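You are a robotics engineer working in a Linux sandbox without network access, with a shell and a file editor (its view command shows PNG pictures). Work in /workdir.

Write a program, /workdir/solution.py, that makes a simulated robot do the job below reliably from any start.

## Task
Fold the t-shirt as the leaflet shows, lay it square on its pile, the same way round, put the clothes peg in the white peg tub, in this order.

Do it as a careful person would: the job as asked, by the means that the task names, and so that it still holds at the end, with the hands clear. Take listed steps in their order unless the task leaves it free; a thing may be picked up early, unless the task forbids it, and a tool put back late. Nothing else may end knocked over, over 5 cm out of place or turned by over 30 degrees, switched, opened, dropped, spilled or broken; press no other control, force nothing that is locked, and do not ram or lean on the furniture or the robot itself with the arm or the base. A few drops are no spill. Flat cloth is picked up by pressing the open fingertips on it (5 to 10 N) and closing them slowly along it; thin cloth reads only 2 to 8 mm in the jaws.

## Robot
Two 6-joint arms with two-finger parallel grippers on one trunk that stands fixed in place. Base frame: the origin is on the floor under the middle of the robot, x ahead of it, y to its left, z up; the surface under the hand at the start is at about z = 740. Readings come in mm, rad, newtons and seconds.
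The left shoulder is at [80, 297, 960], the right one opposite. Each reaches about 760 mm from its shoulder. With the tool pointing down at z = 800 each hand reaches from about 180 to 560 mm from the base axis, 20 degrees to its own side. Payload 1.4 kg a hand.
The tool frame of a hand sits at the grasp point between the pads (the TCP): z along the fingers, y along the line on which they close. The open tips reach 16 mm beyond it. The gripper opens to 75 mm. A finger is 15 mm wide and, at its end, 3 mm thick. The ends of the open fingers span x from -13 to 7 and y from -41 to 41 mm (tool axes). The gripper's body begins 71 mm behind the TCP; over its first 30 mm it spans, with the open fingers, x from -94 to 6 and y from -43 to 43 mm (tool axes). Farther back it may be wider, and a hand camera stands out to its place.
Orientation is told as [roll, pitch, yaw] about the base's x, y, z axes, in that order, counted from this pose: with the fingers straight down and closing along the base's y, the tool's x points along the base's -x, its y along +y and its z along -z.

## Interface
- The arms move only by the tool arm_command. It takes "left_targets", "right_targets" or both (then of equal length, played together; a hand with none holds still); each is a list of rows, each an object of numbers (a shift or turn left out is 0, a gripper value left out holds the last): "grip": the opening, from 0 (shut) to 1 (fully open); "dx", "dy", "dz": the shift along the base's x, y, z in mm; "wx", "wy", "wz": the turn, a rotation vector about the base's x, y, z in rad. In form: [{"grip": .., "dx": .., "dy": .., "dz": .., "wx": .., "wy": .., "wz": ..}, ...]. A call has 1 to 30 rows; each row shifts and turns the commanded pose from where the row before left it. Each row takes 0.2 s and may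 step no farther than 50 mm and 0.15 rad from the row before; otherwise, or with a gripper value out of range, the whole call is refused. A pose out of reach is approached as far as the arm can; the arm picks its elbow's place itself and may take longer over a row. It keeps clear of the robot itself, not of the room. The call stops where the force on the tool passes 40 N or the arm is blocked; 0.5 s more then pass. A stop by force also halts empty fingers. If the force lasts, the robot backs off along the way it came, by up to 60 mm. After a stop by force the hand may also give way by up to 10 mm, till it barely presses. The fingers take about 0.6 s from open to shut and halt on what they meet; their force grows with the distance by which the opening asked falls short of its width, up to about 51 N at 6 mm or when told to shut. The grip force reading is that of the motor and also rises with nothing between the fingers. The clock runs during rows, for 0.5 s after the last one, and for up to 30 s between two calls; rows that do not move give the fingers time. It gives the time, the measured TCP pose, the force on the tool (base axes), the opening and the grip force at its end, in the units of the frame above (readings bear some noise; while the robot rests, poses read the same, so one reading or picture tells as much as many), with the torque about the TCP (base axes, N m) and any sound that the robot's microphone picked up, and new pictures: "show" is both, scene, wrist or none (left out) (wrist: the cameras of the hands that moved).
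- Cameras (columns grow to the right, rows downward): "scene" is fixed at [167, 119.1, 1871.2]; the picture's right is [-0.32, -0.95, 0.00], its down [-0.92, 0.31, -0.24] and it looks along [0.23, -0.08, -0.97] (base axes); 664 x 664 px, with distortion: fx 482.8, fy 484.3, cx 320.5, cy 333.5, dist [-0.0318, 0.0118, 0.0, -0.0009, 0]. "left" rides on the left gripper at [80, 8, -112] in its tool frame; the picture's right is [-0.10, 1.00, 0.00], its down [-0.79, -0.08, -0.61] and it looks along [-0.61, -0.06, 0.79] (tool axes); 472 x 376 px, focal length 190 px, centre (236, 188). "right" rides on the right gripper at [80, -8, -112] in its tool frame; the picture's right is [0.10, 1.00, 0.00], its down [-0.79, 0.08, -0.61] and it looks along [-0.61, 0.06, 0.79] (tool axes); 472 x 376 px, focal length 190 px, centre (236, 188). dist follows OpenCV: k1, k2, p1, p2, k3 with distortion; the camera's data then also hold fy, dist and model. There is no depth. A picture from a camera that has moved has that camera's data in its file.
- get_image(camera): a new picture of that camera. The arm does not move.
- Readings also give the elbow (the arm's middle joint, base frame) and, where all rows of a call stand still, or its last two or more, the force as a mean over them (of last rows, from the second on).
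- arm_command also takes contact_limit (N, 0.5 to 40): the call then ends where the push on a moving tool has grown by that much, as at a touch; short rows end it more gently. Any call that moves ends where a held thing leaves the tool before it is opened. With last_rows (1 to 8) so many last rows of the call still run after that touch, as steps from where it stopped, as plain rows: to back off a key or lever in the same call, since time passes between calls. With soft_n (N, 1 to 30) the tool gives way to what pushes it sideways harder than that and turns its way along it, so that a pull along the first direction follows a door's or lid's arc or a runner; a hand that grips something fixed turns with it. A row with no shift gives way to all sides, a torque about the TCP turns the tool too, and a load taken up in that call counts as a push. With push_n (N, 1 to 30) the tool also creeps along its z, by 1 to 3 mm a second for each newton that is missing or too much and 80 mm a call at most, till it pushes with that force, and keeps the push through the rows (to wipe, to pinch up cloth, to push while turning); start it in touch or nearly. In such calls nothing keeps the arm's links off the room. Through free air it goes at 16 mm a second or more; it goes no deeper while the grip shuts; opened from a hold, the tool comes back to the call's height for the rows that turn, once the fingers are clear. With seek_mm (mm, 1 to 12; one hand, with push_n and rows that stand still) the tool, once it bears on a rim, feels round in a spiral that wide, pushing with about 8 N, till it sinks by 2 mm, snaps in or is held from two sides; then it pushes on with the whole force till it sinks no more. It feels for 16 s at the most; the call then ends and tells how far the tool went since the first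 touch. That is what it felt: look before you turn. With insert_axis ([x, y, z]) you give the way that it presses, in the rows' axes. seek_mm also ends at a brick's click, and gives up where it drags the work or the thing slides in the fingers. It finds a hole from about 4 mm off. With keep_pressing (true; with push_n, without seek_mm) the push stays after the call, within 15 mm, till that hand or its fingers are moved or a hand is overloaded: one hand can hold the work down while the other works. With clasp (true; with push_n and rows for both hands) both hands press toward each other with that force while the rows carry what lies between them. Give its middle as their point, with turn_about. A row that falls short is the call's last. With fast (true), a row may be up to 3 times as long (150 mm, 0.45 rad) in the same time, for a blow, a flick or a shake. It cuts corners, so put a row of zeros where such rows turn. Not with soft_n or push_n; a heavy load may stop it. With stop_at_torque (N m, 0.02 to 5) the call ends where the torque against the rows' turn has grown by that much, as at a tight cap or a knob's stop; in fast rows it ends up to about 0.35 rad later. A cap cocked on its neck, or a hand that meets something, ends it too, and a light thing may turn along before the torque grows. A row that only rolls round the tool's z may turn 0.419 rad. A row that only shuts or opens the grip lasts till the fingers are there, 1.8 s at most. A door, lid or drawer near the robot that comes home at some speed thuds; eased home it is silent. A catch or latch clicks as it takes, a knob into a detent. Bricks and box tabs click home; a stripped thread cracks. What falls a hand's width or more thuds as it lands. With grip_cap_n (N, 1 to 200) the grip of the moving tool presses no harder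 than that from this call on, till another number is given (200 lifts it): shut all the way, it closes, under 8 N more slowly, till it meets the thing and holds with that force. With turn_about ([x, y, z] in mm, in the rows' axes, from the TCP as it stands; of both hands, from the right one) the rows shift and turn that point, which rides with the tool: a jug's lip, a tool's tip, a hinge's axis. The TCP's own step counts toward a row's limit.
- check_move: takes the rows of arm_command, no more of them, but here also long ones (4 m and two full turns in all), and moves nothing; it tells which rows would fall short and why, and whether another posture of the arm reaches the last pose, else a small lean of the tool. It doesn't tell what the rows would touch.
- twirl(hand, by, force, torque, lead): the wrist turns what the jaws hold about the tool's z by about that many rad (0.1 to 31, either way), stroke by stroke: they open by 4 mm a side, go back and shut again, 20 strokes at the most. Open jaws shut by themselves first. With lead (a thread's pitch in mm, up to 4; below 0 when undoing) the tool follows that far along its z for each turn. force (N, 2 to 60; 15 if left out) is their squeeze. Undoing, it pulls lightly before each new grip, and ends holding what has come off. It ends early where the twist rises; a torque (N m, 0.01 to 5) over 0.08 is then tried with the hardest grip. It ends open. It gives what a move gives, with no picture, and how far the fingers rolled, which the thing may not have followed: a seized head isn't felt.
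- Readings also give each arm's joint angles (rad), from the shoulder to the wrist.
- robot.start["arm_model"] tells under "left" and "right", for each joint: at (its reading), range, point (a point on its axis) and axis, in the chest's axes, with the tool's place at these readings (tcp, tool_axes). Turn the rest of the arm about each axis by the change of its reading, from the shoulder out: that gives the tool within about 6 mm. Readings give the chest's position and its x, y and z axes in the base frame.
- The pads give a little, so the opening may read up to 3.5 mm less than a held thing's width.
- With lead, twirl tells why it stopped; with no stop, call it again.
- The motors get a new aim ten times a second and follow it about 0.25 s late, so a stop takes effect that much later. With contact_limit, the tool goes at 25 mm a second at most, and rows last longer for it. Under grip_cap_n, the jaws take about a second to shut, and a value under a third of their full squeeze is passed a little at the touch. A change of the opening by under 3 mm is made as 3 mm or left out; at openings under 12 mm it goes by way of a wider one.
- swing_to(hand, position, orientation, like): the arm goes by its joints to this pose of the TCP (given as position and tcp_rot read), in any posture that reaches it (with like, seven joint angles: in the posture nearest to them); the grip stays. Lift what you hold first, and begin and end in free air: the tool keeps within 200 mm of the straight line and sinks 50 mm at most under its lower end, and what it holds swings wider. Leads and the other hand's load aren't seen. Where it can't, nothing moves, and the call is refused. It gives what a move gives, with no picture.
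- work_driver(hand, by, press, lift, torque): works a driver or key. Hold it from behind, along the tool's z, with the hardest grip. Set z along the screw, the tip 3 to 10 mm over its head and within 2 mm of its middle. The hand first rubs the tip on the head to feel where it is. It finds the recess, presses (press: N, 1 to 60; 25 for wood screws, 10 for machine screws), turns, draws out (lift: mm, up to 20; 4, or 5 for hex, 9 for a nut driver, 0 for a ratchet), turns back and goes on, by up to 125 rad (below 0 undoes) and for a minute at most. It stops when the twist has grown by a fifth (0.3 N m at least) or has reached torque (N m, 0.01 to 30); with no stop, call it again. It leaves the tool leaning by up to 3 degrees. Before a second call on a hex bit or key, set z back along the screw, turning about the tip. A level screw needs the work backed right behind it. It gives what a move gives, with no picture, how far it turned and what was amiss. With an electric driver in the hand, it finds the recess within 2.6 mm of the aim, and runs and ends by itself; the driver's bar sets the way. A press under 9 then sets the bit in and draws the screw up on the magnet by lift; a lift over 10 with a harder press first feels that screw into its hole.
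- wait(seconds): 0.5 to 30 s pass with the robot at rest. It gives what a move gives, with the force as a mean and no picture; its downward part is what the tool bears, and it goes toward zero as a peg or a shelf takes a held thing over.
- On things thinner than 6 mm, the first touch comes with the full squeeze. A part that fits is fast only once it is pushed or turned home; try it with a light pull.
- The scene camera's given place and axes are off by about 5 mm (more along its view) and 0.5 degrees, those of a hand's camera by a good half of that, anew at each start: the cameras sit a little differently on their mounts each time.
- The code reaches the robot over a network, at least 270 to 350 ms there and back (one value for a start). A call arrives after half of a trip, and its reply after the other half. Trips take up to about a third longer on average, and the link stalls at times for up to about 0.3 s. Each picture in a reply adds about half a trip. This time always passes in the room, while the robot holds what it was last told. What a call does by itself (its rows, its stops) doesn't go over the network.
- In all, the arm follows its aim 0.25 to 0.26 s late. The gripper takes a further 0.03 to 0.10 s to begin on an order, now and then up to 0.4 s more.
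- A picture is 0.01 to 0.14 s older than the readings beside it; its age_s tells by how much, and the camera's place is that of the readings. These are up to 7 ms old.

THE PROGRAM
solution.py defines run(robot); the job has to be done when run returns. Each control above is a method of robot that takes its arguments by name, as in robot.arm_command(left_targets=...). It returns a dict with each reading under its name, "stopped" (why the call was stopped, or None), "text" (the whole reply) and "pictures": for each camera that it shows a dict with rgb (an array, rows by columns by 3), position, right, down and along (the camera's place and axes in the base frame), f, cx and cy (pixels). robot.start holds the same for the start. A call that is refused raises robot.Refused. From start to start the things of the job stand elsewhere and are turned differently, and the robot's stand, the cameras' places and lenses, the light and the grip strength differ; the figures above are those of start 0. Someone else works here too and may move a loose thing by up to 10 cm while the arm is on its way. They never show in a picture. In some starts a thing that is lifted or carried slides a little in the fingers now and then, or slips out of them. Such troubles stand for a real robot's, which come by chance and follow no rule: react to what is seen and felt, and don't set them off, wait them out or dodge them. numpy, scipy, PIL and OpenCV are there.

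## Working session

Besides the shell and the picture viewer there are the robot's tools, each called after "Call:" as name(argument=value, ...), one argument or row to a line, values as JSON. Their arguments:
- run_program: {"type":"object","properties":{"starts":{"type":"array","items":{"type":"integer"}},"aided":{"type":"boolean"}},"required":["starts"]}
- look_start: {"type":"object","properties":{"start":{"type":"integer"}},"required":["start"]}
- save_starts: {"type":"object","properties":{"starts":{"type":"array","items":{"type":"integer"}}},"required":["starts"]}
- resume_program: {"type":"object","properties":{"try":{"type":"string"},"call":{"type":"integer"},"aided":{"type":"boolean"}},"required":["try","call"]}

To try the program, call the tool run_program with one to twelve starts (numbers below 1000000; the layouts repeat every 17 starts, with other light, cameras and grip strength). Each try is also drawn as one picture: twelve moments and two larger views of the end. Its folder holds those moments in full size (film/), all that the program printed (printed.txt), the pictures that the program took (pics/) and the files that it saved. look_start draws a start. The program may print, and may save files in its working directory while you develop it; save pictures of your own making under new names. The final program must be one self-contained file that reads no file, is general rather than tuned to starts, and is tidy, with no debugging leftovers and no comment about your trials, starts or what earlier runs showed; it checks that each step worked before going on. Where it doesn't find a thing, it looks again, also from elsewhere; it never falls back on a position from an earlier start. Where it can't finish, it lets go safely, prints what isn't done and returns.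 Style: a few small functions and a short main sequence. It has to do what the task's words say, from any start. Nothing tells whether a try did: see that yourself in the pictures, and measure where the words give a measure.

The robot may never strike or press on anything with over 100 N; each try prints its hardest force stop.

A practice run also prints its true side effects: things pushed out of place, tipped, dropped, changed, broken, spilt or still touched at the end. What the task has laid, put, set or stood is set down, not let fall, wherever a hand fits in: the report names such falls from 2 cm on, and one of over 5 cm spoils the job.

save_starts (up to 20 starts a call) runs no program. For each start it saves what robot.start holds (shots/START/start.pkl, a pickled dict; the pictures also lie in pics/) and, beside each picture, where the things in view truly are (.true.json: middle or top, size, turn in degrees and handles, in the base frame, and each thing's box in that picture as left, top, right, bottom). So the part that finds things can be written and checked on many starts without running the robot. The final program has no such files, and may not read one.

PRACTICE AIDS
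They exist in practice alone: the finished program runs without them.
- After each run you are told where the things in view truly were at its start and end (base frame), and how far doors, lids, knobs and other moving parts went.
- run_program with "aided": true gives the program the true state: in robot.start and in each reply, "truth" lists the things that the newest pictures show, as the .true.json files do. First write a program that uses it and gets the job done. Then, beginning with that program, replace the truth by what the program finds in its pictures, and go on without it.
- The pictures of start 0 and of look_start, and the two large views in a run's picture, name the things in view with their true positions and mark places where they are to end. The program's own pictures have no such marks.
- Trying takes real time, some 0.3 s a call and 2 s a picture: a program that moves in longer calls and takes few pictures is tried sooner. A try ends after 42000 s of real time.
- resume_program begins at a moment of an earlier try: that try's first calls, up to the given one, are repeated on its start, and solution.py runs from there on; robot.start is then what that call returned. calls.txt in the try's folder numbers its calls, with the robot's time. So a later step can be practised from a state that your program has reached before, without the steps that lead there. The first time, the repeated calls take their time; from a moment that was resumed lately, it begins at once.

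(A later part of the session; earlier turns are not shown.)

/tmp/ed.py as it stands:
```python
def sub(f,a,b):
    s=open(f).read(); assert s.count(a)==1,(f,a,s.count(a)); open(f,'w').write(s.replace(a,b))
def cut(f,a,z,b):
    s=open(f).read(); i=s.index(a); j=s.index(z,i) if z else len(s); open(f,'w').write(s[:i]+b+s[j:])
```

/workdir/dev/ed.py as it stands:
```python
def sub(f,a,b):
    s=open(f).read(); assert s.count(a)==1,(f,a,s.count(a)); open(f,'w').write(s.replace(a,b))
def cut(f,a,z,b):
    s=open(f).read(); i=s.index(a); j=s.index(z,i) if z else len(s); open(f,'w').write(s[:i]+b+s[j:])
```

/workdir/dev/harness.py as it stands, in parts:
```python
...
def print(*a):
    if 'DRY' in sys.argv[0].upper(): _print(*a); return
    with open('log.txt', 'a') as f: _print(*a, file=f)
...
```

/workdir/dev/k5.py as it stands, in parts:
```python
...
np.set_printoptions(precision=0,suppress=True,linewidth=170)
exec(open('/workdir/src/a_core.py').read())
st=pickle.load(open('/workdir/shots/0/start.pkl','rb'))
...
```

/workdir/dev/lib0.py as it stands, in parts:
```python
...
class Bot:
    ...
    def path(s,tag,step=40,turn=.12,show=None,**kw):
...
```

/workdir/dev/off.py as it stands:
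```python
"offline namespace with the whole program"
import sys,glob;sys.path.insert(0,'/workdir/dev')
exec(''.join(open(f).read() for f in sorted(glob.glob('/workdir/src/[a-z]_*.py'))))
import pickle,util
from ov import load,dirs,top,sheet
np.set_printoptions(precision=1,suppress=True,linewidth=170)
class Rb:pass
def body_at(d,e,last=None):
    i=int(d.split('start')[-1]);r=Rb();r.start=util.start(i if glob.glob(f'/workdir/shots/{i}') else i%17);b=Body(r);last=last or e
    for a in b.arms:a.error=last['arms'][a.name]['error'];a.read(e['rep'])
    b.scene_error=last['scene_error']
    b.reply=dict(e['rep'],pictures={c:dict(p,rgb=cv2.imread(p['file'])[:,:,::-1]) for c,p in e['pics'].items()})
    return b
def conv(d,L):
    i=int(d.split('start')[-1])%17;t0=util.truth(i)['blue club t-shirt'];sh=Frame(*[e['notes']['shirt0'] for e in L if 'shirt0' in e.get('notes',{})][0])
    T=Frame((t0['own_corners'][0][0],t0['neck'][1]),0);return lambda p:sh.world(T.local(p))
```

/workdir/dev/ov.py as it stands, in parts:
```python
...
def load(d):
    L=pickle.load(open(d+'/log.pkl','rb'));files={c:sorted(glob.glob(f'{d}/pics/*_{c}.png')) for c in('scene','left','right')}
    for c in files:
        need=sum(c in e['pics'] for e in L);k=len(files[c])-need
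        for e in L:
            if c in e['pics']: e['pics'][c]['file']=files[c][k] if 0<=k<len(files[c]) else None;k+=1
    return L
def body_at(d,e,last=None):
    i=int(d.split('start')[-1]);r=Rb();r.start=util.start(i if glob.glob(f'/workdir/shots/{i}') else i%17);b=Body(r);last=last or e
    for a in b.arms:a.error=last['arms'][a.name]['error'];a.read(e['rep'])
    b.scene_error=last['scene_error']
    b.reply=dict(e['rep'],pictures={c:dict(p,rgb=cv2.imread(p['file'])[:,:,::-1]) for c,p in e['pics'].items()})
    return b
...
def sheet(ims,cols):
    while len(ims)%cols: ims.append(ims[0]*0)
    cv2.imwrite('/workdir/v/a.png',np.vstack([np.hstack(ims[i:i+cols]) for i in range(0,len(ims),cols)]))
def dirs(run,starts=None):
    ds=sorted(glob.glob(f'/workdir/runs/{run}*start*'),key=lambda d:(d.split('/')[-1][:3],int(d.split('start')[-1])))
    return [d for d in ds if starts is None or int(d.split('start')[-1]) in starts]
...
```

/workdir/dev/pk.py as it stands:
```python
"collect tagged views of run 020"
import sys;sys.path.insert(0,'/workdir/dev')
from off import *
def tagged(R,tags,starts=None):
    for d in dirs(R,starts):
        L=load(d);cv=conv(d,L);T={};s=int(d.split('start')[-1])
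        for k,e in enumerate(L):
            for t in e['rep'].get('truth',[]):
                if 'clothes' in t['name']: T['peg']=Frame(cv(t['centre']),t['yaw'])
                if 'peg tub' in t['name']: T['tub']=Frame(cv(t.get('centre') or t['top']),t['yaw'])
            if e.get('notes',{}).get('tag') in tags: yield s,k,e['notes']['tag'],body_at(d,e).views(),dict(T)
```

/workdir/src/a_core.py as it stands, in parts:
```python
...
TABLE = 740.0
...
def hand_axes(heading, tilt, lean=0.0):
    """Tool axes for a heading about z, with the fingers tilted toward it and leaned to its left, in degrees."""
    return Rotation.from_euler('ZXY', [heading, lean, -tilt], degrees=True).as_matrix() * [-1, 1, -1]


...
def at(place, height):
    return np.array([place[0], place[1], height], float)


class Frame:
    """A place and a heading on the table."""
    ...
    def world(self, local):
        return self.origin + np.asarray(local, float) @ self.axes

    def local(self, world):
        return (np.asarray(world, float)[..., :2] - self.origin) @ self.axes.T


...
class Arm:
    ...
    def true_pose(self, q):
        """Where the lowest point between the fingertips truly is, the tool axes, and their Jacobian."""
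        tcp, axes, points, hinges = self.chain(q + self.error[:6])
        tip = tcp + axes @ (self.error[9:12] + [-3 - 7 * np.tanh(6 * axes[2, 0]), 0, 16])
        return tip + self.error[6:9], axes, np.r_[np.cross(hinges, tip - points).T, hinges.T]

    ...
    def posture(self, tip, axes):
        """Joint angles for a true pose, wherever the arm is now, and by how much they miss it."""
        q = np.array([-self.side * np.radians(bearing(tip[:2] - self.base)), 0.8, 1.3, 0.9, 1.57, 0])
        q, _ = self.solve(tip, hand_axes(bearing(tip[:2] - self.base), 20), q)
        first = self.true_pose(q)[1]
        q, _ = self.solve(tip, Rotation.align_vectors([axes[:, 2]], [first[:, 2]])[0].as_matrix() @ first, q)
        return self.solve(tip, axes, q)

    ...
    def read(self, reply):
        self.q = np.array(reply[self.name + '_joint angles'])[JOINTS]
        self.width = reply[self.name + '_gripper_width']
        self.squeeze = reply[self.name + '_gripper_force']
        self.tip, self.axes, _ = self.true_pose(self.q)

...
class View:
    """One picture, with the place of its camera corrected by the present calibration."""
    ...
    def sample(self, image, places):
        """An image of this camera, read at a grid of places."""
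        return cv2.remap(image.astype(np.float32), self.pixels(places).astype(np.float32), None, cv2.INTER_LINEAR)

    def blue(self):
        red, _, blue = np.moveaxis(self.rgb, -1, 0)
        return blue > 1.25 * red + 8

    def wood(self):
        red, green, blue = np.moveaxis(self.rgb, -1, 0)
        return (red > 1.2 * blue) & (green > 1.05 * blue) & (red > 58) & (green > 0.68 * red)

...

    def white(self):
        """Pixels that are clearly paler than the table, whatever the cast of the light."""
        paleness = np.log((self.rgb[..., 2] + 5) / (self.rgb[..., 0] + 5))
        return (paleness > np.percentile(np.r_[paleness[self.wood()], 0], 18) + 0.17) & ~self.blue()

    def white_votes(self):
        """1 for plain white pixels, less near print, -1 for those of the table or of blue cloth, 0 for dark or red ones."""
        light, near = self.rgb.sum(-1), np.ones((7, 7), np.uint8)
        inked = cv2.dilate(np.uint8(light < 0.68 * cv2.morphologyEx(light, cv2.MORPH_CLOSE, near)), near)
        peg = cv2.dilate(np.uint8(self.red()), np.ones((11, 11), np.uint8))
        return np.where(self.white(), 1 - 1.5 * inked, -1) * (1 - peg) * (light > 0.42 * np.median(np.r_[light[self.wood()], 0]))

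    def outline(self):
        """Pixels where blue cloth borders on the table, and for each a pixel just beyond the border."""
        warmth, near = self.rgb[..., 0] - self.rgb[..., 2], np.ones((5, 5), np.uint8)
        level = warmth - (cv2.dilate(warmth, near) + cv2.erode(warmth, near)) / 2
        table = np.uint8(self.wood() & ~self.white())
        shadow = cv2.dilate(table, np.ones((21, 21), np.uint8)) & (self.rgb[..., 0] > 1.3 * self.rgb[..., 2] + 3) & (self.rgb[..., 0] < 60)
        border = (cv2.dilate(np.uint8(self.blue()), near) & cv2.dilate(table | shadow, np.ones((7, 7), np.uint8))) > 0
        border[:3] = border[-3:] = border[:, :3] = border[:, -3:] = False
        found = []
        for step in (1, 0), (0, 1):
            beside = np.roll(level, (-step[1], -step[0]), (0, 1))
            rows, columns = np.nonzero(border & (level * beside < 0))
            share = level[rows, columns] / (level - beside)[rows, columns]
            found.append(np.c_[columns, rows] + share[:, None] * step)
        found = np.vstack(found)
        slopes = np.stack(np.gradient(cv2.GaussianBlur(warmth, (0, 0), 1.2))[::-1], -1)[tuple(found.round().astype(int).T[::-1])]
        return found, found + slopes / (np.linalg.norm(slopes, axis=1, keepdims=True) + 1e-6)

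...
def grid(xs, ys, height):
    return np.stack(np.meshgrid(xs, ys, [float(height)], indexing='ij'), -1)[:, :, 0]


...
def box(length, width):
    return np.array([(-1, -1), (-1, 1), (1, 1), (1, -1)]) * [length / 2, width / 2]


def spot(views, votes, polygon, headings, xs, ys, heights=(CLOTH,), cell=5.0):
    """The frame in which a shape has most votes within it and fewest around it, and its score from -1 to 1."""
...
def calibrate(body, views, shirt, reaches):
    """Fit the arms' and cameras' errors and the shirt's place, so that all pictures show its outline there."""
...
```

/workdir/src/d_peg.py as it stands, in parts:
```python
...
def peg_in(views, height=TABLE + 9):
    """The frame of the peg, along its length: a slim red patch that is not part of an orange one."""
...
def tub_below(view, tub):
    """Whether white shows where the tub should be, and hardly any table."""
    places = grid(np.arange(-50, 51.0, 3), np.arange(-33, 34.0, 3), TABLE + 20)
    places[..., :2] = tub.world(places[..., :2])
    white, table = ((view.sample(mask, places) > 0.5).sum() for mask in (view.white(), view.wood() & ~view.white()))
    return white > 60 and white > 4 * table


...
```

View /workdir/v/a.png

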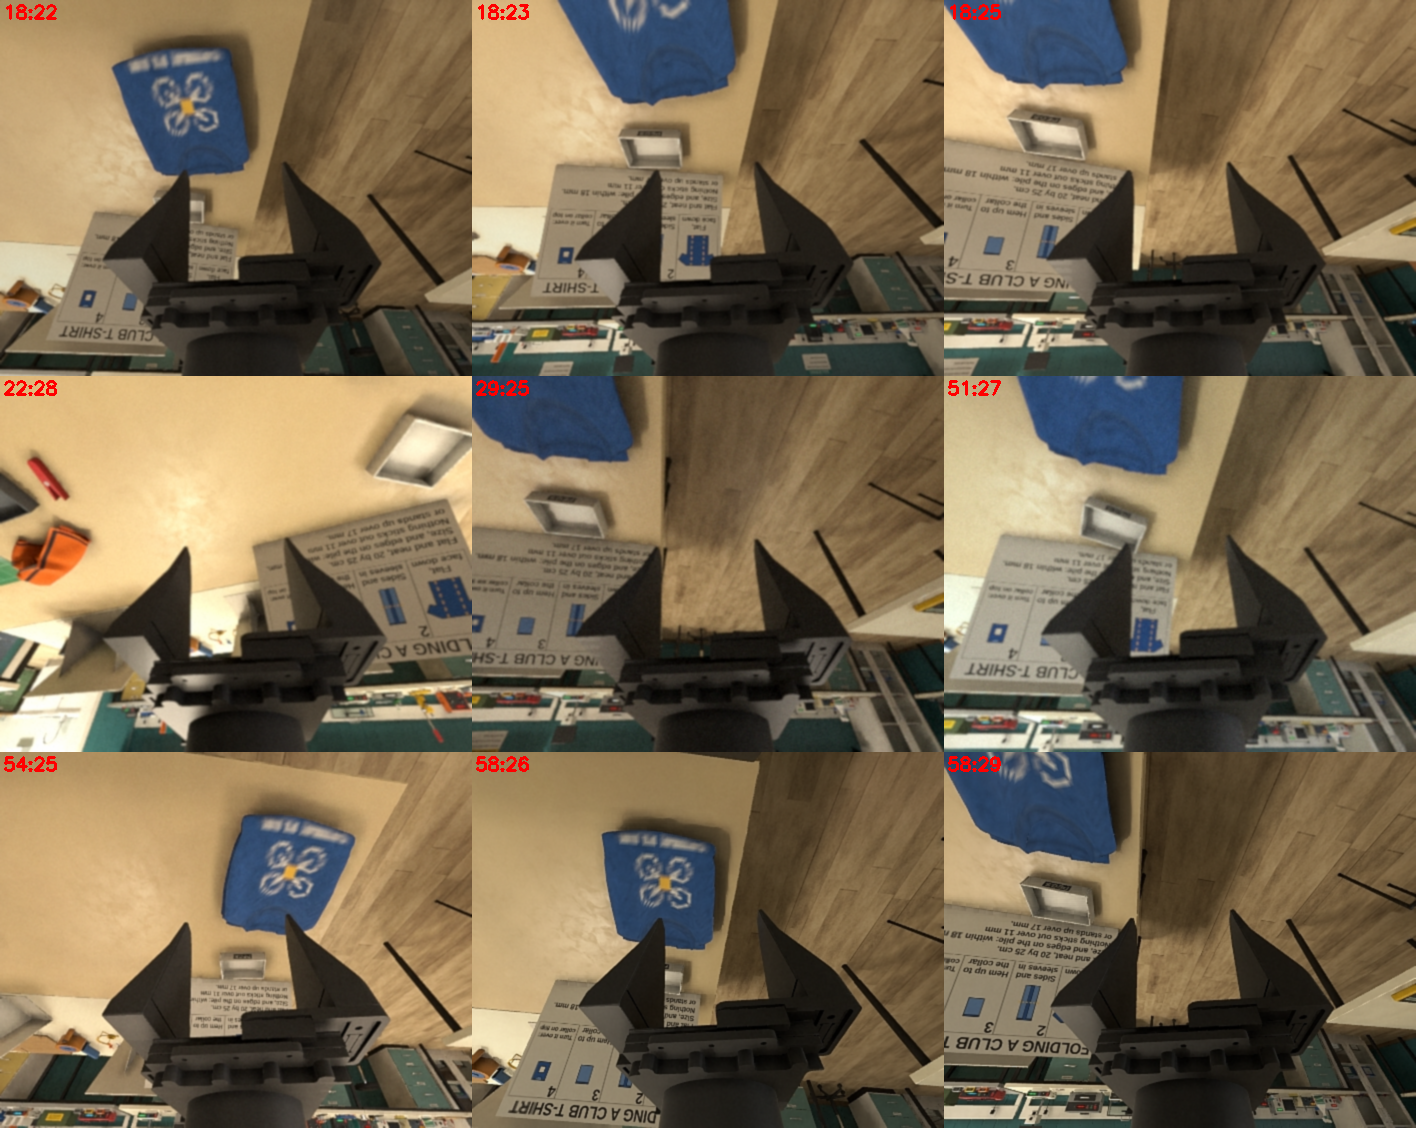

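```bash
cd /workdir; cat > /tmp/b.py <<'E'
import sys;sys.path.insert(0,'/workdir/dev')
from pk import *
TH=float(sys.argv[1])
def pale(self):
    paleness = np.log((self.rgb[..., 2] + 5) / (self.rgb[..., 0] + 5))
    return (paleness > np.percentile(np.r_[paleness[self.wood()], 0], 18) + 0.17) & ~self.blue()
def glare(self):
    light = np.log(cv2.GaussianBlur(self.rgb, (0, 0), 0.8) + 20)
    smooth = cv2.morphologyEx(light, cv2.MORPH_GRADIENT, np.ones((3, 3), np.uint8)).max(-1) < TH
    labels = cv2.connectedComponents(np.uint8(smooth), connectivity=4)[1]
    size=np.bincount(labels.ravel())
    table = (np.bincount(labels.ravel(), (self.wood() & ~pale(self)).ravel()) > 0.25 * size+300)[labels] & smooth
    return cv2.morphologyEx(np.uint8(table), cv2.MORPH_CLOSE, np.ones((5, 5), np.uint8)) > 0
ims=[]
want={(18,22),(18,23),(18,25),(58,26),(58,29),(51,27),(22,28),(54,25),(29,25)}
for s,k,tag,views,T in tagged('020',['tub']):
    if (s,k) not in want: continue
    v=views[0]
    im=np.clip(v.rgb[:,:,::-1],0,255).astype('u1').copy()
    g=glare(v);w=pale(v)
    im[g]=im[g]*[.6,1,.6]
    im[w&~g]=im[w&~g]*[1,.5,1]
    cv2.putText(im,f'{s}:{k}',(3,18),0,.6,(0,0,255),2)
    ims.append(im)
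sheet(ims,3)
E
python /tmp/b.py 0.07
```

```text
(no output)
```

View /workdir/v/a.png

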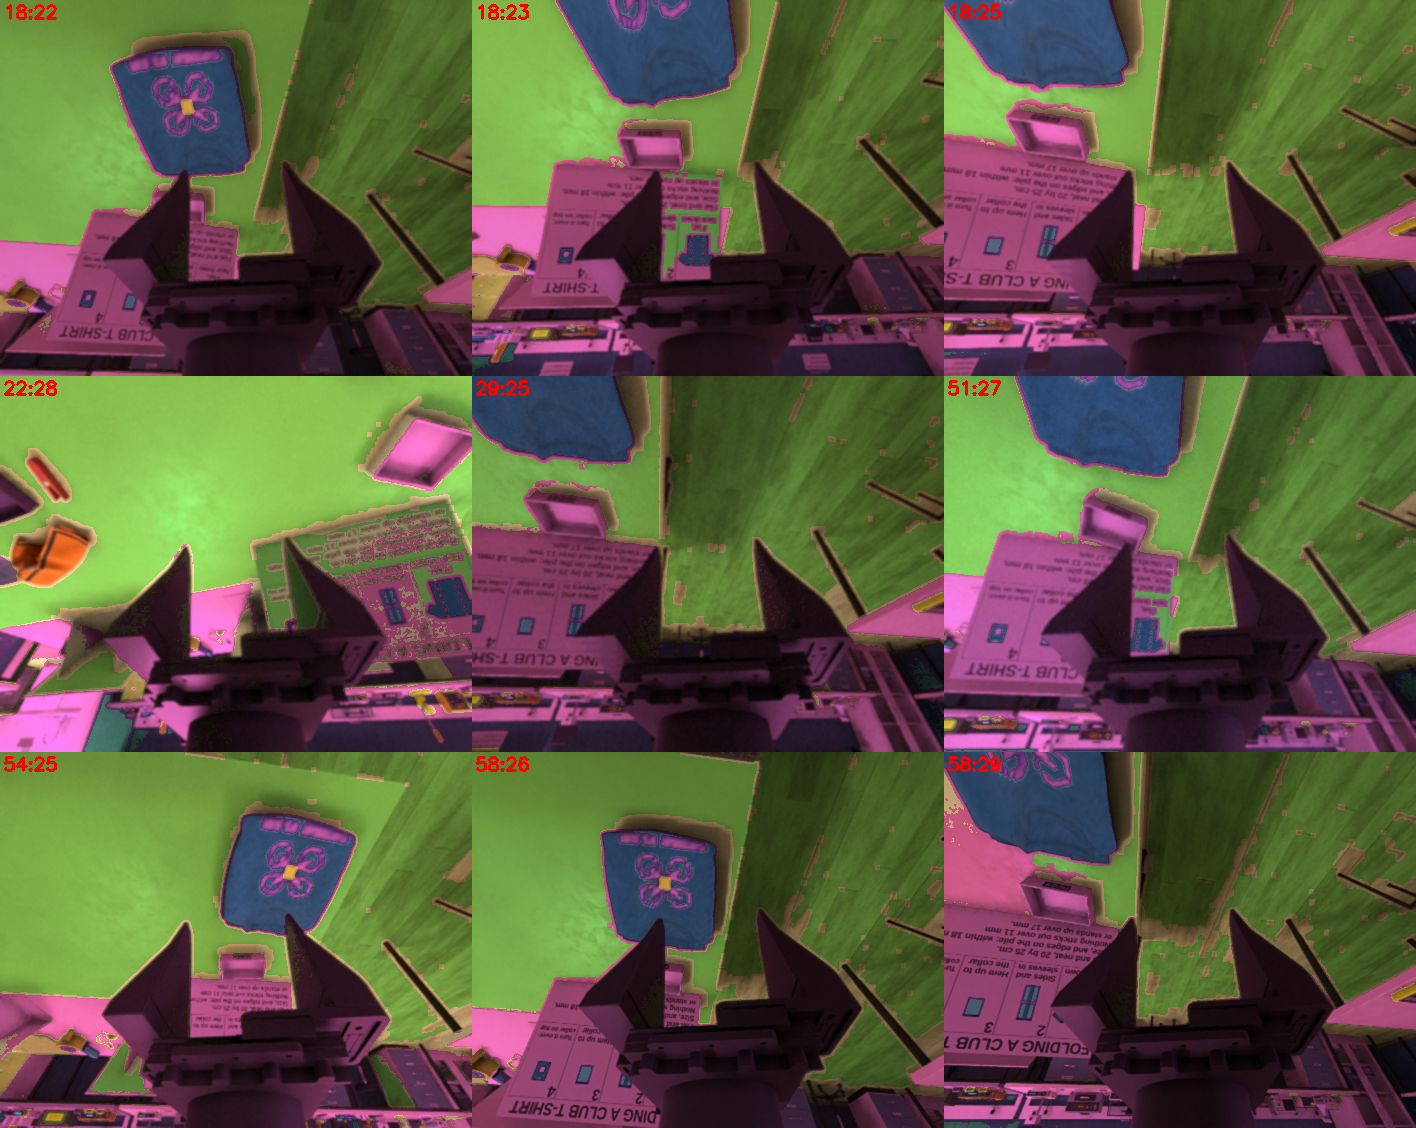

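```bash
cd /workdir; cat > /tmp/b.py <<'E'
import sys;sys.path.insert(0,'/workdir/dev')
from pk import *
import pickle,os
TH=float(sys.argv[1]);SH=float(sys.argv[2])
def pale(self):
    paleness = np.log((self.rgb[..., 2] + 5) / (self.rgb[..., 0] + 5))
    return (paleness > np.percentile(np.r_[paleness[self.wood()], 0], 18) + 0.17) & ~self.blue()
def glare(self):
    light = np.log(cv2.GaussianBlur(self.rgb, (0, 0), 0.8) + 20)
    smooth = cv2.morphologyEx(light, cv2.MORPH_GRADIENT, np.ones((3, 3), np.uint8)).max(-1) < TH
    labels = cv2.connectedComponents(np.uint8(smooth), connectivity=4)[1]
    size=np.bincount(labels.ravel())
    table = (np.bincount(labels.ravel(), (self.wood() & ~pale(self)).ravel()) > SH * size+50)[labels] & smooth
    return cv2.morphologyEx(np.uint8(table), cv2.MORPH_CLOSE, np.ones((5, 5), np.uint8)) > 0
View.white=lambda v: pale(v)&~glare(v)
def contrast(v,t):
    p=grid(np.arange(-62,63.,2),np.arange(-42,43.,2),TABLE+31);p[...,:2]=t.world(p[...,:2])
    l=v.sample(v.rgb.sum(-1),p);w=v.sample(v.white(),p)>.5
    return np.percentile(l[w],8)/np.percentile(l[w],92) if w.sum()>20 else 1
for s,k,tag,views,T in tagged('020',['tub']):
    v=views[0]
    shape, heights = box(125, 85), [TABLE + 4, TABLE + 31]
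    tub, _ = spot(views, View.white_votes, shape, range(0, 180, 10), (250, 690), (100, 650), heights)
    t, sc = spot(views, View.white_votes, shape, tub.heading + np.arange(-9, 10, 3), tub.origin[0] + np.array([-12, 12]), tub.origin[1] + np.array([-12, 12]), heights, 2.0)
    e=np.linalg.norm(t.origin-T['tub'].origin).round()
    print(f"{s}:{k} sc {sc:.2f} c {contrast(v,t):.2f} e {e:.0f} a {(t.heading-T['tub'].heading+90)%180-90:.0f}{' BAD' if e>20 and sc>.52 else ''}",end=' | ' if k%3 else '\n')
E
python /tmp/b.py 0.07 0.1
```

```text
18:22 sc 0.51 c 0.25 e 208 a 14 | 18:23 sc 0.58 c 0.45 e 9 a 13 | 18:24 sc 0.62 c 0.46 e 3 a 0
18:25 sc 0.59 c 0.44 e 12 a 13 | 18:26 sc 0.65 c 0.50 e 4 a 0 | 18:27 sc 0.65 c 0.45 e 5 a 0
22:24 sc 0.72 c 0.43 e 4 a 1
22:25 sc 0.77 c 0.42 e 4 a 1 | 22:26 sc 0.78 c 0.42 e 7 a 1 | 22:27 sc 0.76 c 0.41 e 5 a 1
22:28 sc 0.68 c 0.45 e 20 a 1 | 22:29 sc 0.76 c 0.41 e 4 a 1 | 29:22 sc 0.26 c 0.23 e 23 a 87 | 29:23 sc 0.66 c 0.44 e 7 a -3 | 29:24 sc 0.72 c 0.45 e 7 a 3
29:25 sc 0.60 c 0.43 e 10 a 24 | 29:26 sc 0.62 c 0.46 e 5 a 3 | 29:27 sc 0.73 c 0.45 e 5 a -3
30:24 sc 0.66 c 0.60 e 16 a -2
30:25 sc 0.73 c 0.51 e 7 a -2 | 30:26 sc 0.73 c 0.51 e 4 a -2 | 30:27 sc 0.65 c 0.53 e 6 a -2
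30:28 sc 0.62 c 0.49 e 5 a -2 | 30:29 sc 0.73 c 0.52 e 7 a -2 | 36:22 sc 0.58 c 0.46 e 3 a 0 | 36:23 sc 0.63 c 0.48 e 2 a 0 | 36:24 sc 0.69 c 0.45 e 5 a 2
36:25 sc 0.75 c 0.50 e 2 a 0 | 36:26 sc 0.69 c 0.43 e 5 a -1 | 36:27 sc 0.73 c 0.47 e 1 a 0
40:24 sc 0.65 c 0.46 e 6 a 0
40:25 sc 0.81 c 0.48 e 3 a 0 | 40:26 sc 0.83 c 0.47 e 2 a 0 | 40:27 sc 0.69 c 0.45 e 2 a 3
40:28 sc 0.41 c 0.64 e 271 a 17 | 40:29 sc 0.71 c 0.47 e 4 a 0 | 51:24 sc 0.63 c 0.52 e 7 a 2
51:25 sc 0.71 c 0.50 e 2 a 2 | 51:26 sc 0.86 c 0.52 e 4 a 1 | 51:27 sc 0.62 c 0.42 e 2 a 2
51:28 sc 0.81 c 0.51 e 2 a 1 | 51:29 sc 0.74 c 0.49 e 1 a 4 | 54:25 sc 0.69 c 0.66 e 24 a -1 BAD | 54:26 sc 0.66 c 0.53 e 5 a -2 | 54:27 sc 0.70 c 0.52 e 6 a -2
54:28 sc 0.61 c 0.47 e 6 a -1 | 54:29 sc 0.57 c 0.48 e 4 a -2 | 54:30 sc 0.79 c 0.52 e 4 a -2
58:26 sc 0.32 c 0.22 e 213 a 13 | 58:27 sc 0.40 c 0.16 e 4 a 6
58:28 sc 0.54 c 0.42 e 5 a 6 | 58:29 sc 0.54 c 0.94 e 135 a 57 BAD | 58:30 sc 0.57 c 0.44 e 7 a 0
58:31 sc 0.58 c 0.41 e 7 a 6 | 62:26 sc 0.66 c 0.43 e 1 a 3 | 62:27 sc 0.71 c 0.42 e 4 a 0
62:28 sc 0.62 c 0.42 e 6 a 6 | 62:29 sc 0.60 c 0.41 e 5 a 0 | 62:30 sc 0.55 c 0.42 e 8 a 0
62:31 sc 0.69 c 0.39 e 8 a 0 | 65:23 sc 0.46 c 0.55 e 4 a -3 | 65:24 sc 0.62 c 0.46 e 3 a 0
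65:25 sc 0.80 c 0.54 e 4 a 0 | 65:26 sc 0.79 c 0.55 e 5 a 0 | 65:27 sc 0.43 c 0.76 e 279 a 11
65:28 sc 0.80 c 0.54 e 5 a -3 | 67:22 sc 0.37 c 0.21 e 10 a 2 | 67:23 sc 0.68 c 0.52 e 7 a -3 | 67:24 sc 0.74 c 0.51 e 4 a 2
67:25 sc 0.70 c 0.52 e 9 a -5 | 67:26 sc 0.73 c 0.51 e 3 a -2 | 67:27 sc 0.72 c 0.53 e 4 a -2
```

```bash
cd /workdir; cp -r src dev/src_r019; cat > /tmp/e.py <<'E'
import sys;sys.path.insert(0,'/workdir/dev')
from ed import *
f='/workdir/src/a_core.py'
cut(f,'    def white(self):','    def white_votes','''    def pale(self):
        """Pixels that are clearly paler than the table, whatever the cast of the light."""
        paleness = np.log((self.rgb[..., 2] + 5) / (self.rgb[..., 0] + 5))
        return (paleness > np.percentile(np.r_[paleness[self.wood()], 0], 18) + 0.17) & ~self.blue()

    def table(self):
        """Pixels of the table's own colour, and the glare into which that fades without an edge."""
        own = self.wood() & ~self.pale()
        light = np.log(cv2.GaussianBlur(self.rgb, (0, 0), 0.8) + 20)
        smooth = cv2.morphologyEx(light, cv2.MORPH_GRADIENT, np.ones((3, 3), np.uint8)).max(-1) < 0.07
        areas = cv2.connectedComponents(np.uint8(smooth), connectivity=4)[1]
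        bare = smooth & (np.bincount(areas.ravel(), own.ravel() - 0.1) > 50)[areas]
        return own | (cv2.morphologyEx(np.uint8(bare), cv2.MORPH_CLOSE, np.ones((5, 5), np.uint8)) > 0)

    def white(self):
        return self.pale() & ~self.table()

''')
sub(f,'table = np.uint8(self.wood() & ~self.white())','table = np.uint8(self.table() & ~self.blue())')
E
python /tmp/e.py
cat > /tmp/a.py <<'E'
import sys;sys.path.insert(0,'/workdir/dev')
from pk import *
ims=[]
for s,k,tag,views,T in tagged('020',['pack'],[18,30,58]):
  for v in views:
    im=np.clip(v.rgb[:,:,::-1],0,255).astype('u1').copy()
    g=v.table()
    im[g]=im[g]*[.8,1,.8]
    for p in v.outline()[0].round().astype(int): im[p[1],p[0]]=(0,0,255)
    cv2.putText(im,f'{s}:{k}',(3,18),0,.6,(0,0,255),2)
    ims.append(im[:300])
sheet(ims,4)
E
python /tmp/a.py
```

```text
(no output)
```

View /workdir/v/a.png

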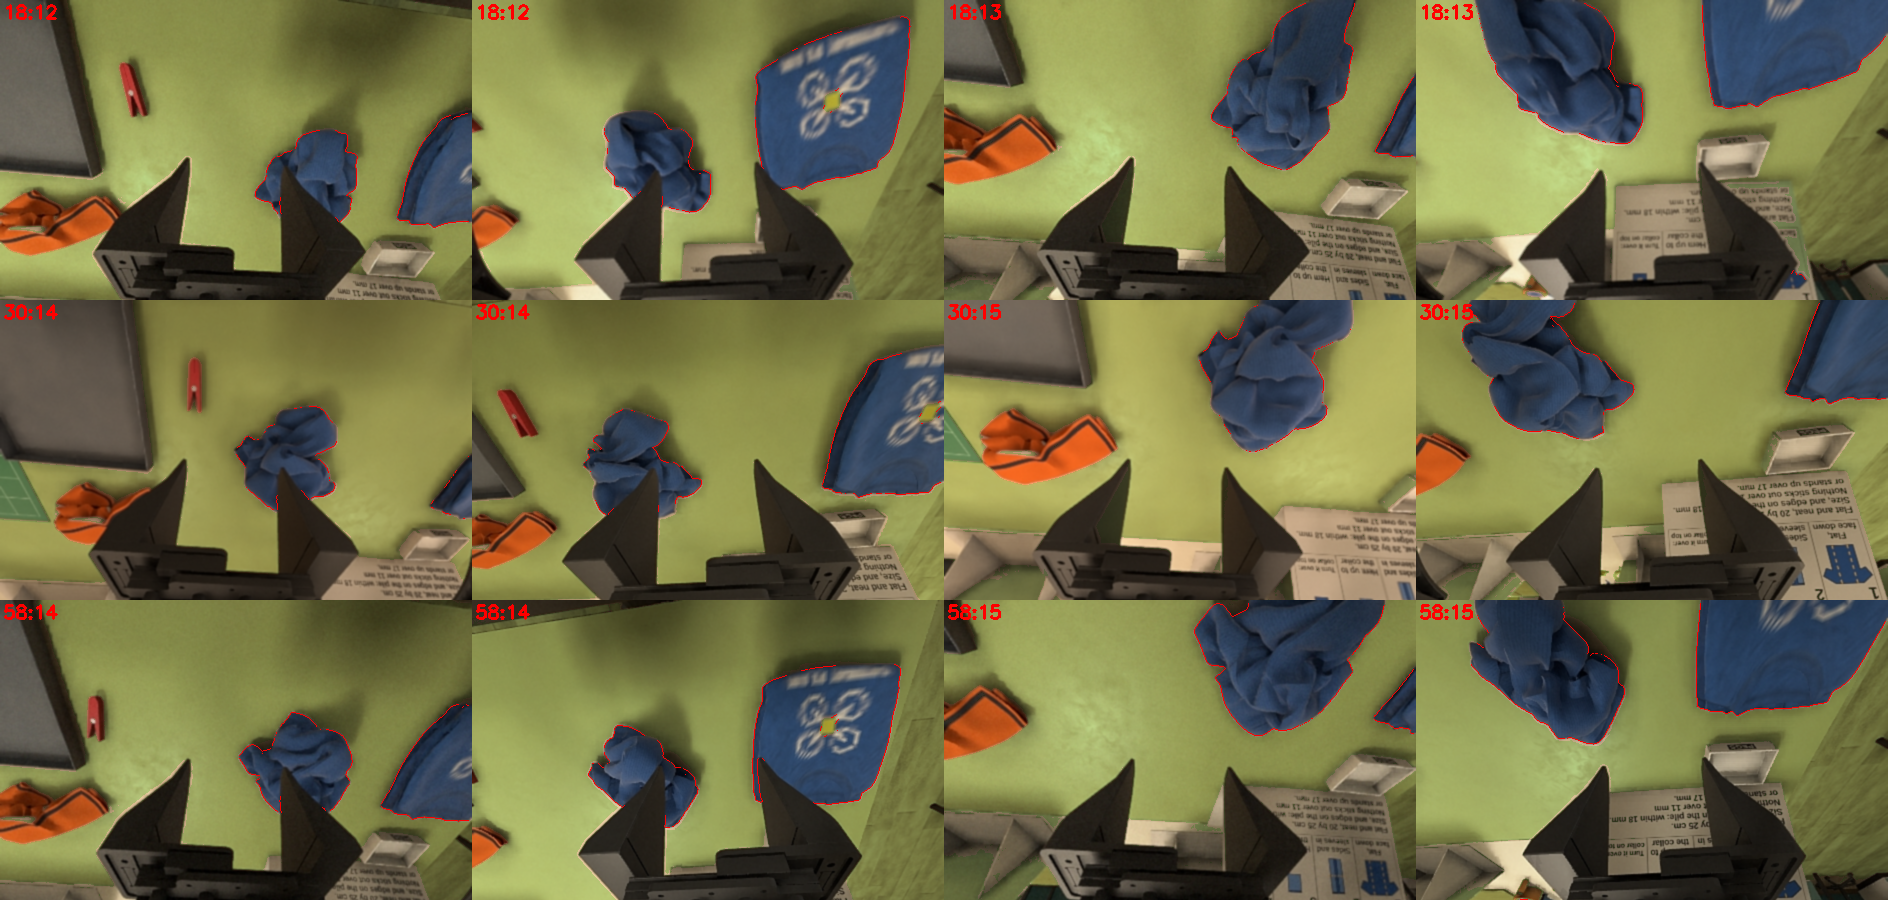

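```bash
cd /workdir; cat > /tmp/a.py <<'E'
import sys;sys.path.insert(0,'/workdir/dev')
from pk import *
ims=[]
for s,k,tag,views,T in tagged('020',['pack'],[30]):
  if k!=15: continue
  for v,(x0,y0) in zip(views,[(230,20),(30,10)]):
    im=np.clip(v.rgb[:,:,::-1]*1.5,0,255).astype('u1').copy()
    m=im.copy()
    m[v.table()]=(0,160,0);m[v.blue()]=(200,0,0);m[v.wood()&~v.table()]=(0,200,200)
    for p in v.outline()[0].round().astype(int): m[p[1],p[0]]=(0,0,255)
    for i in im,m: ims.append(cv2.resize(i[y0:y0+140,x0:x0+200],None,fx=3.5,fy=3.5,interpolation=0))
  print(views[1].rgb[108:130,90].astype(int).tolist())
sheet(ims,2)
E
python /tmp/a.py
```

```text
[[38, 54, 77], [39, 55, 78], [39, 55, 77], [40, 56, 78], [41, 56, 78], [41, 56, 77], [42, 57, 78], [42, 58, 79], [43, 58, 79], [46, 61, 81], [48, 61, 81], [50, 61, 78], [60, 64, 73], [95, 89, 82], [153, 134, 108], [182, 154, 113], [186, 154, 105], [186, 152, 101], [186, 152, 100], [187, 152, 100], [189, 153, 101], [189, 154, 102]]
```

View /workdir/v/a.png

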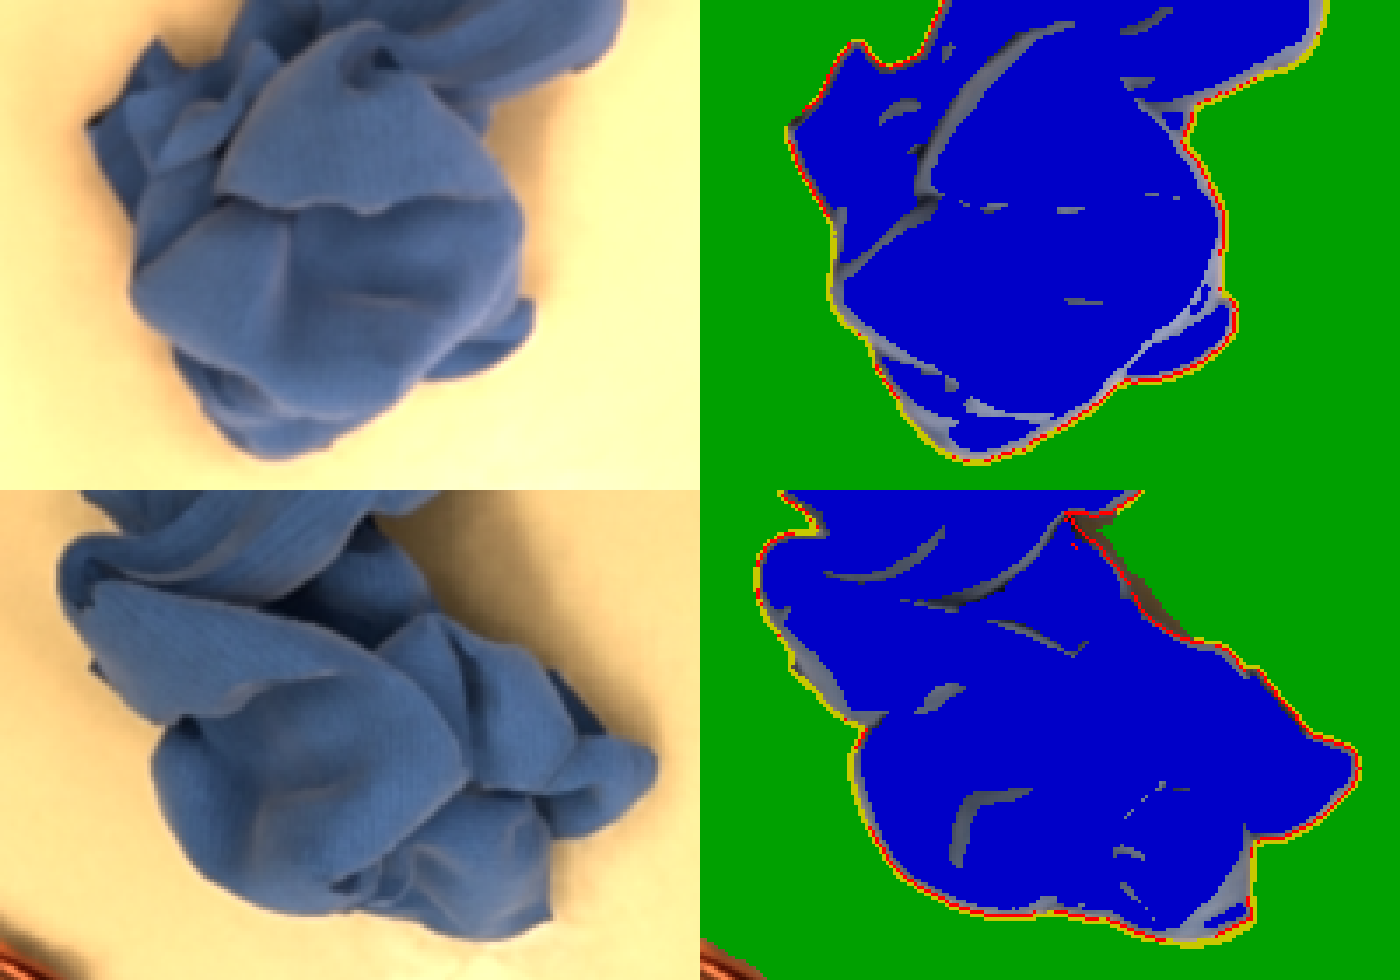

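```bash
cd /workdir; cat > /tmp/e.py <<'E'
import sys;sys.path.insert(0,'/workdir/dev')
from ed import *
f='/workdir/src/a_core.py'
sub(f,'''        border = (cv2.dilate(np.uint8(self.blue()), near) & cv2.dilate(table | shadow, np.ones((7, 7), np.uint8))) > 0
''','''        cloth = cv2.dilate(np.uint8(self.blue()), np.ones((11, 11), np.uint8)) & (warmth < -2)      # rounded edges look grey
        border = (cv2.dilate(cloth, near) & cv2.dilate(table | shadow, np.ones((7, 7), np.uint8))) > 0
''')
f='/workdir/src/d_peg.py'
sub(f,'(view.white(), view.wood() & ~view.white())','(view.white(), view.table())')
E
python /tmp/e.py
cat > /tmp/a.py <<'E'
import sys;sys.path.insert(0,'/workdir/dev')
from pk import *
ims=[]
for s,k,tag,views,T in tagged('020',['pack'],[30,22,65]):
  for v in views:
    im=np.clip(v.rgb[:,:,::-1],0,255).astype('u1').copy()
    for p in v.outline()[0].round().astype(int): im[p[1],p[0]]=(0,0,255)
    cv2.putText(im,f'{s}:{k}',(3,18),0,.6,(0,0,255),2)
    ims.append(im[:260])
sheet(ims,4)
# calibration: old vs new outline
import importlib.util,glob
old={};exec(''.join(open(f).read() for f in sorted(glob.glob('/workdir/dev/src_r019/[a-z]_*.py'))),old)
newo=View.outline
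for d in dirs('020'):
    L=load(d);res=[]
    E=[e for e in L if e['pics']];n=[i for i,e in enumerate(E) if 'shirt0' in e.get('notes',{})][0];sh=Frame(*E[n]['notes']['shirt0'])
    for mode in 0,1:
        b=body_at(d,E[n]);views=[]
        for e in E[:n+1]:
            bb=body_at(d,e,E[n]);b.reply=bb.reply
            for a in b.arms:a.read(e['rep'])
            views+=b.views()
        if mode==0:
            for v in views:
                o=old['View'].__new__(old['View']);o.rgb=v.rgb;v.outline=o.outline
        s2,m=calibrate(b,views,sh,[6,4,3,2,2])
        tips=[a.true_pose(a.posture(np.array([400,a.side*100,745.]),hand_axes(0,0))[0])[0] for a in b.arms]
        q=[a.posture(np.array([400,a.side*100,745.]),hand_axes(0,0))[0] for a in b.arms] if mode==0 else q
        res.append((sum(m),sum(len(v.outline()[0]) for v in views),np.r_[tuple(a.true_pose(qq)[0]-at(s2.origin,0) for a,qq in zip(b.arms,q))]))
    print(d[-7:],res[0][:2],res[1][:2],res[1][2]-res[0][2])
E
python /tmp/a.py
```

```text
start18 (6357, 9354) (5467, 10790) [-0.3 -0.1 -0.3 -0.2 -0.5 -0.5]
start22 (7023, 9196) (5841, 10929) [ 0.1  0.2 -0.2 -0.1 -0.6 -0.3]
start29 (6760, 8560) (5788, 10152) [-0.1  0.1 -0.1 -0.1 -0.2 -0.4]
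start30 (5817, 7524) (6338, 9879) [ 0.2 -0.3 -0.3  0.  -0.1 -0. ]
start36 (6693, 9112) (5858, 10268) [-0.2  0.3 -0.2 -0.2 -0.5 -0.3]
start40 (6259, 9045) (6318, 9681) [0.1 0.  0.  0.  0.  0. ]
start51 (6163, 9579) (5777, 10406) [-0.2 -0.3  0.2 -0.1 -0.3 -0.3]
start54 (6630, 8505) (6105, 9775) [ 0.  -0.4  0.1 -0.1 -0.1 -0.1]
start58 (6171, 9377) (5586, 10277) [-0.6 -0.7 -0.2  0.2 -0.6 -1. ]
start62 (6382, 9042) (5775, 10214) [ 0.3 -0.1 -0.5 -0.2 -0.6 -0.1]
start65 (5452, 8855) (6393, 10473) [ 0.1  0.   0.  -0.1 -0.  -0.1]
start67 (6578, 9178) (5574, 10236) [-0.   0.8 -0.6 -0.1 -1.8 -1.7]
```

View /workdir/v/a.png

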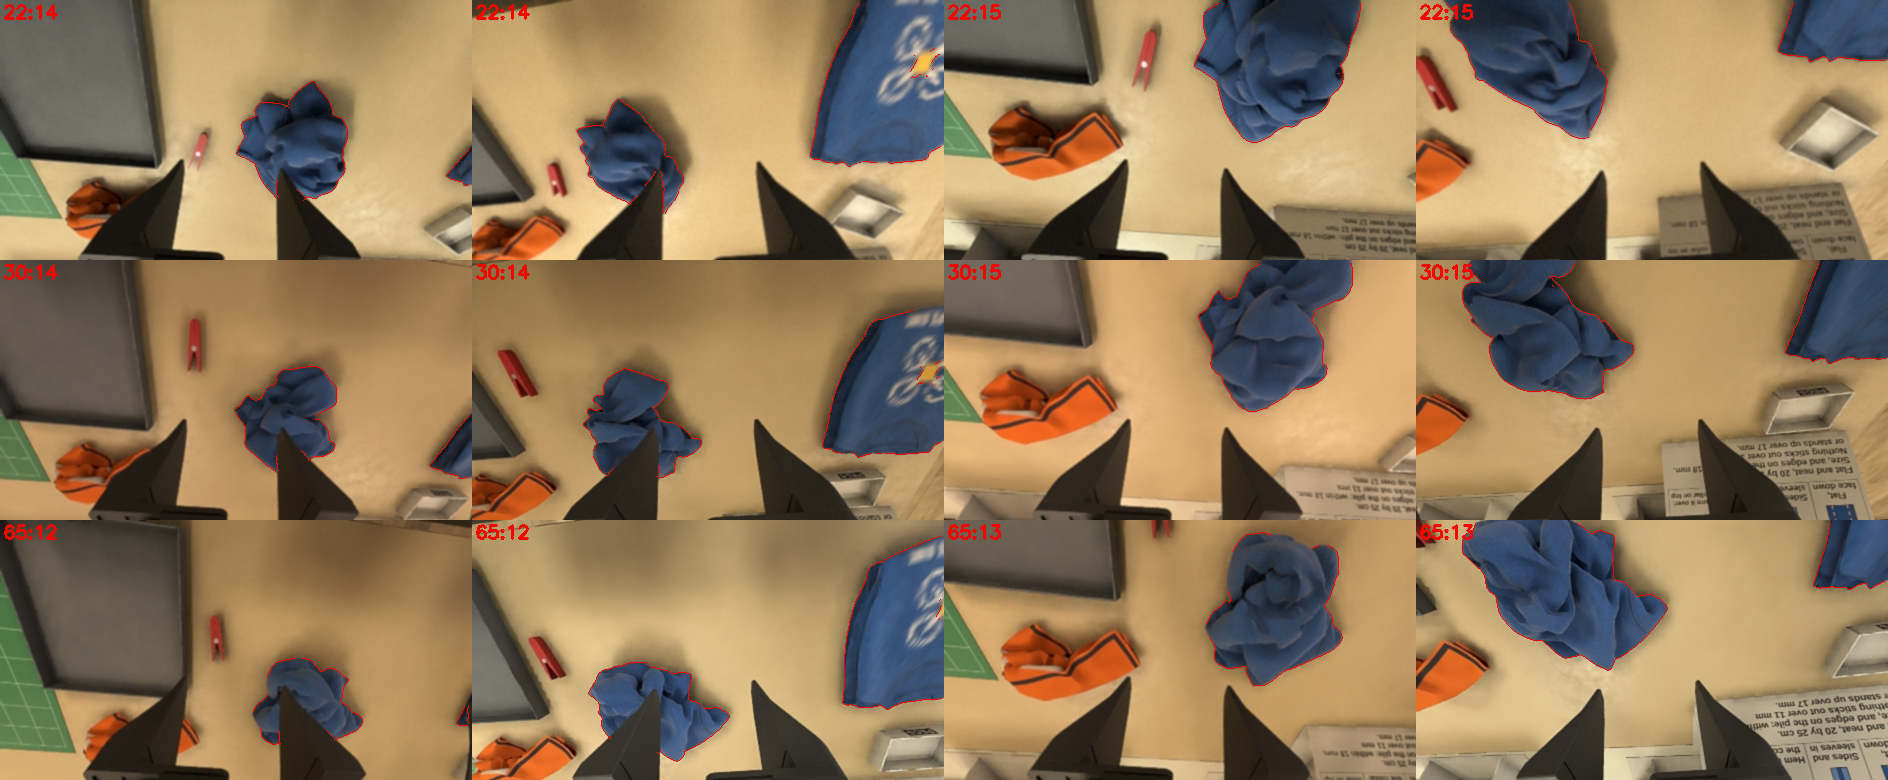

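```bash
cd /workdir; cat > /tmp/a.py <<'E'
import sys;sys.path.insert(0,'/workdir/dev')
from pk import *
ims=[]
for s,k,tag,views,T in tagged('020',['peg','peg110','peg45','intub','pack']):
  for v in views:
    if tag=='pack' and (v.arm.name=='left' or s not in(22,)): continue
    r=peg_in([v]);t=T['peg']
    im=top(v,t,(-55,55),(-35,35),1.6,749)
    e=t.local(r.origin) if r else None
    cv2.putText(im,f'{s}:{k}',(3,12),0,.45,(255,0,0),1)
    cv2.putText(im,'none' if r is None else f'{e[0]:.0f} {e[1]:.0f} {(r.heading-t.heading+90)%180-90:.0f}',(3,170),0,.45,(255,0,0),1)
    ims.append(im)
sheet(ims,15)
E
python /tmp/a.py
```

```text
(no output)
```

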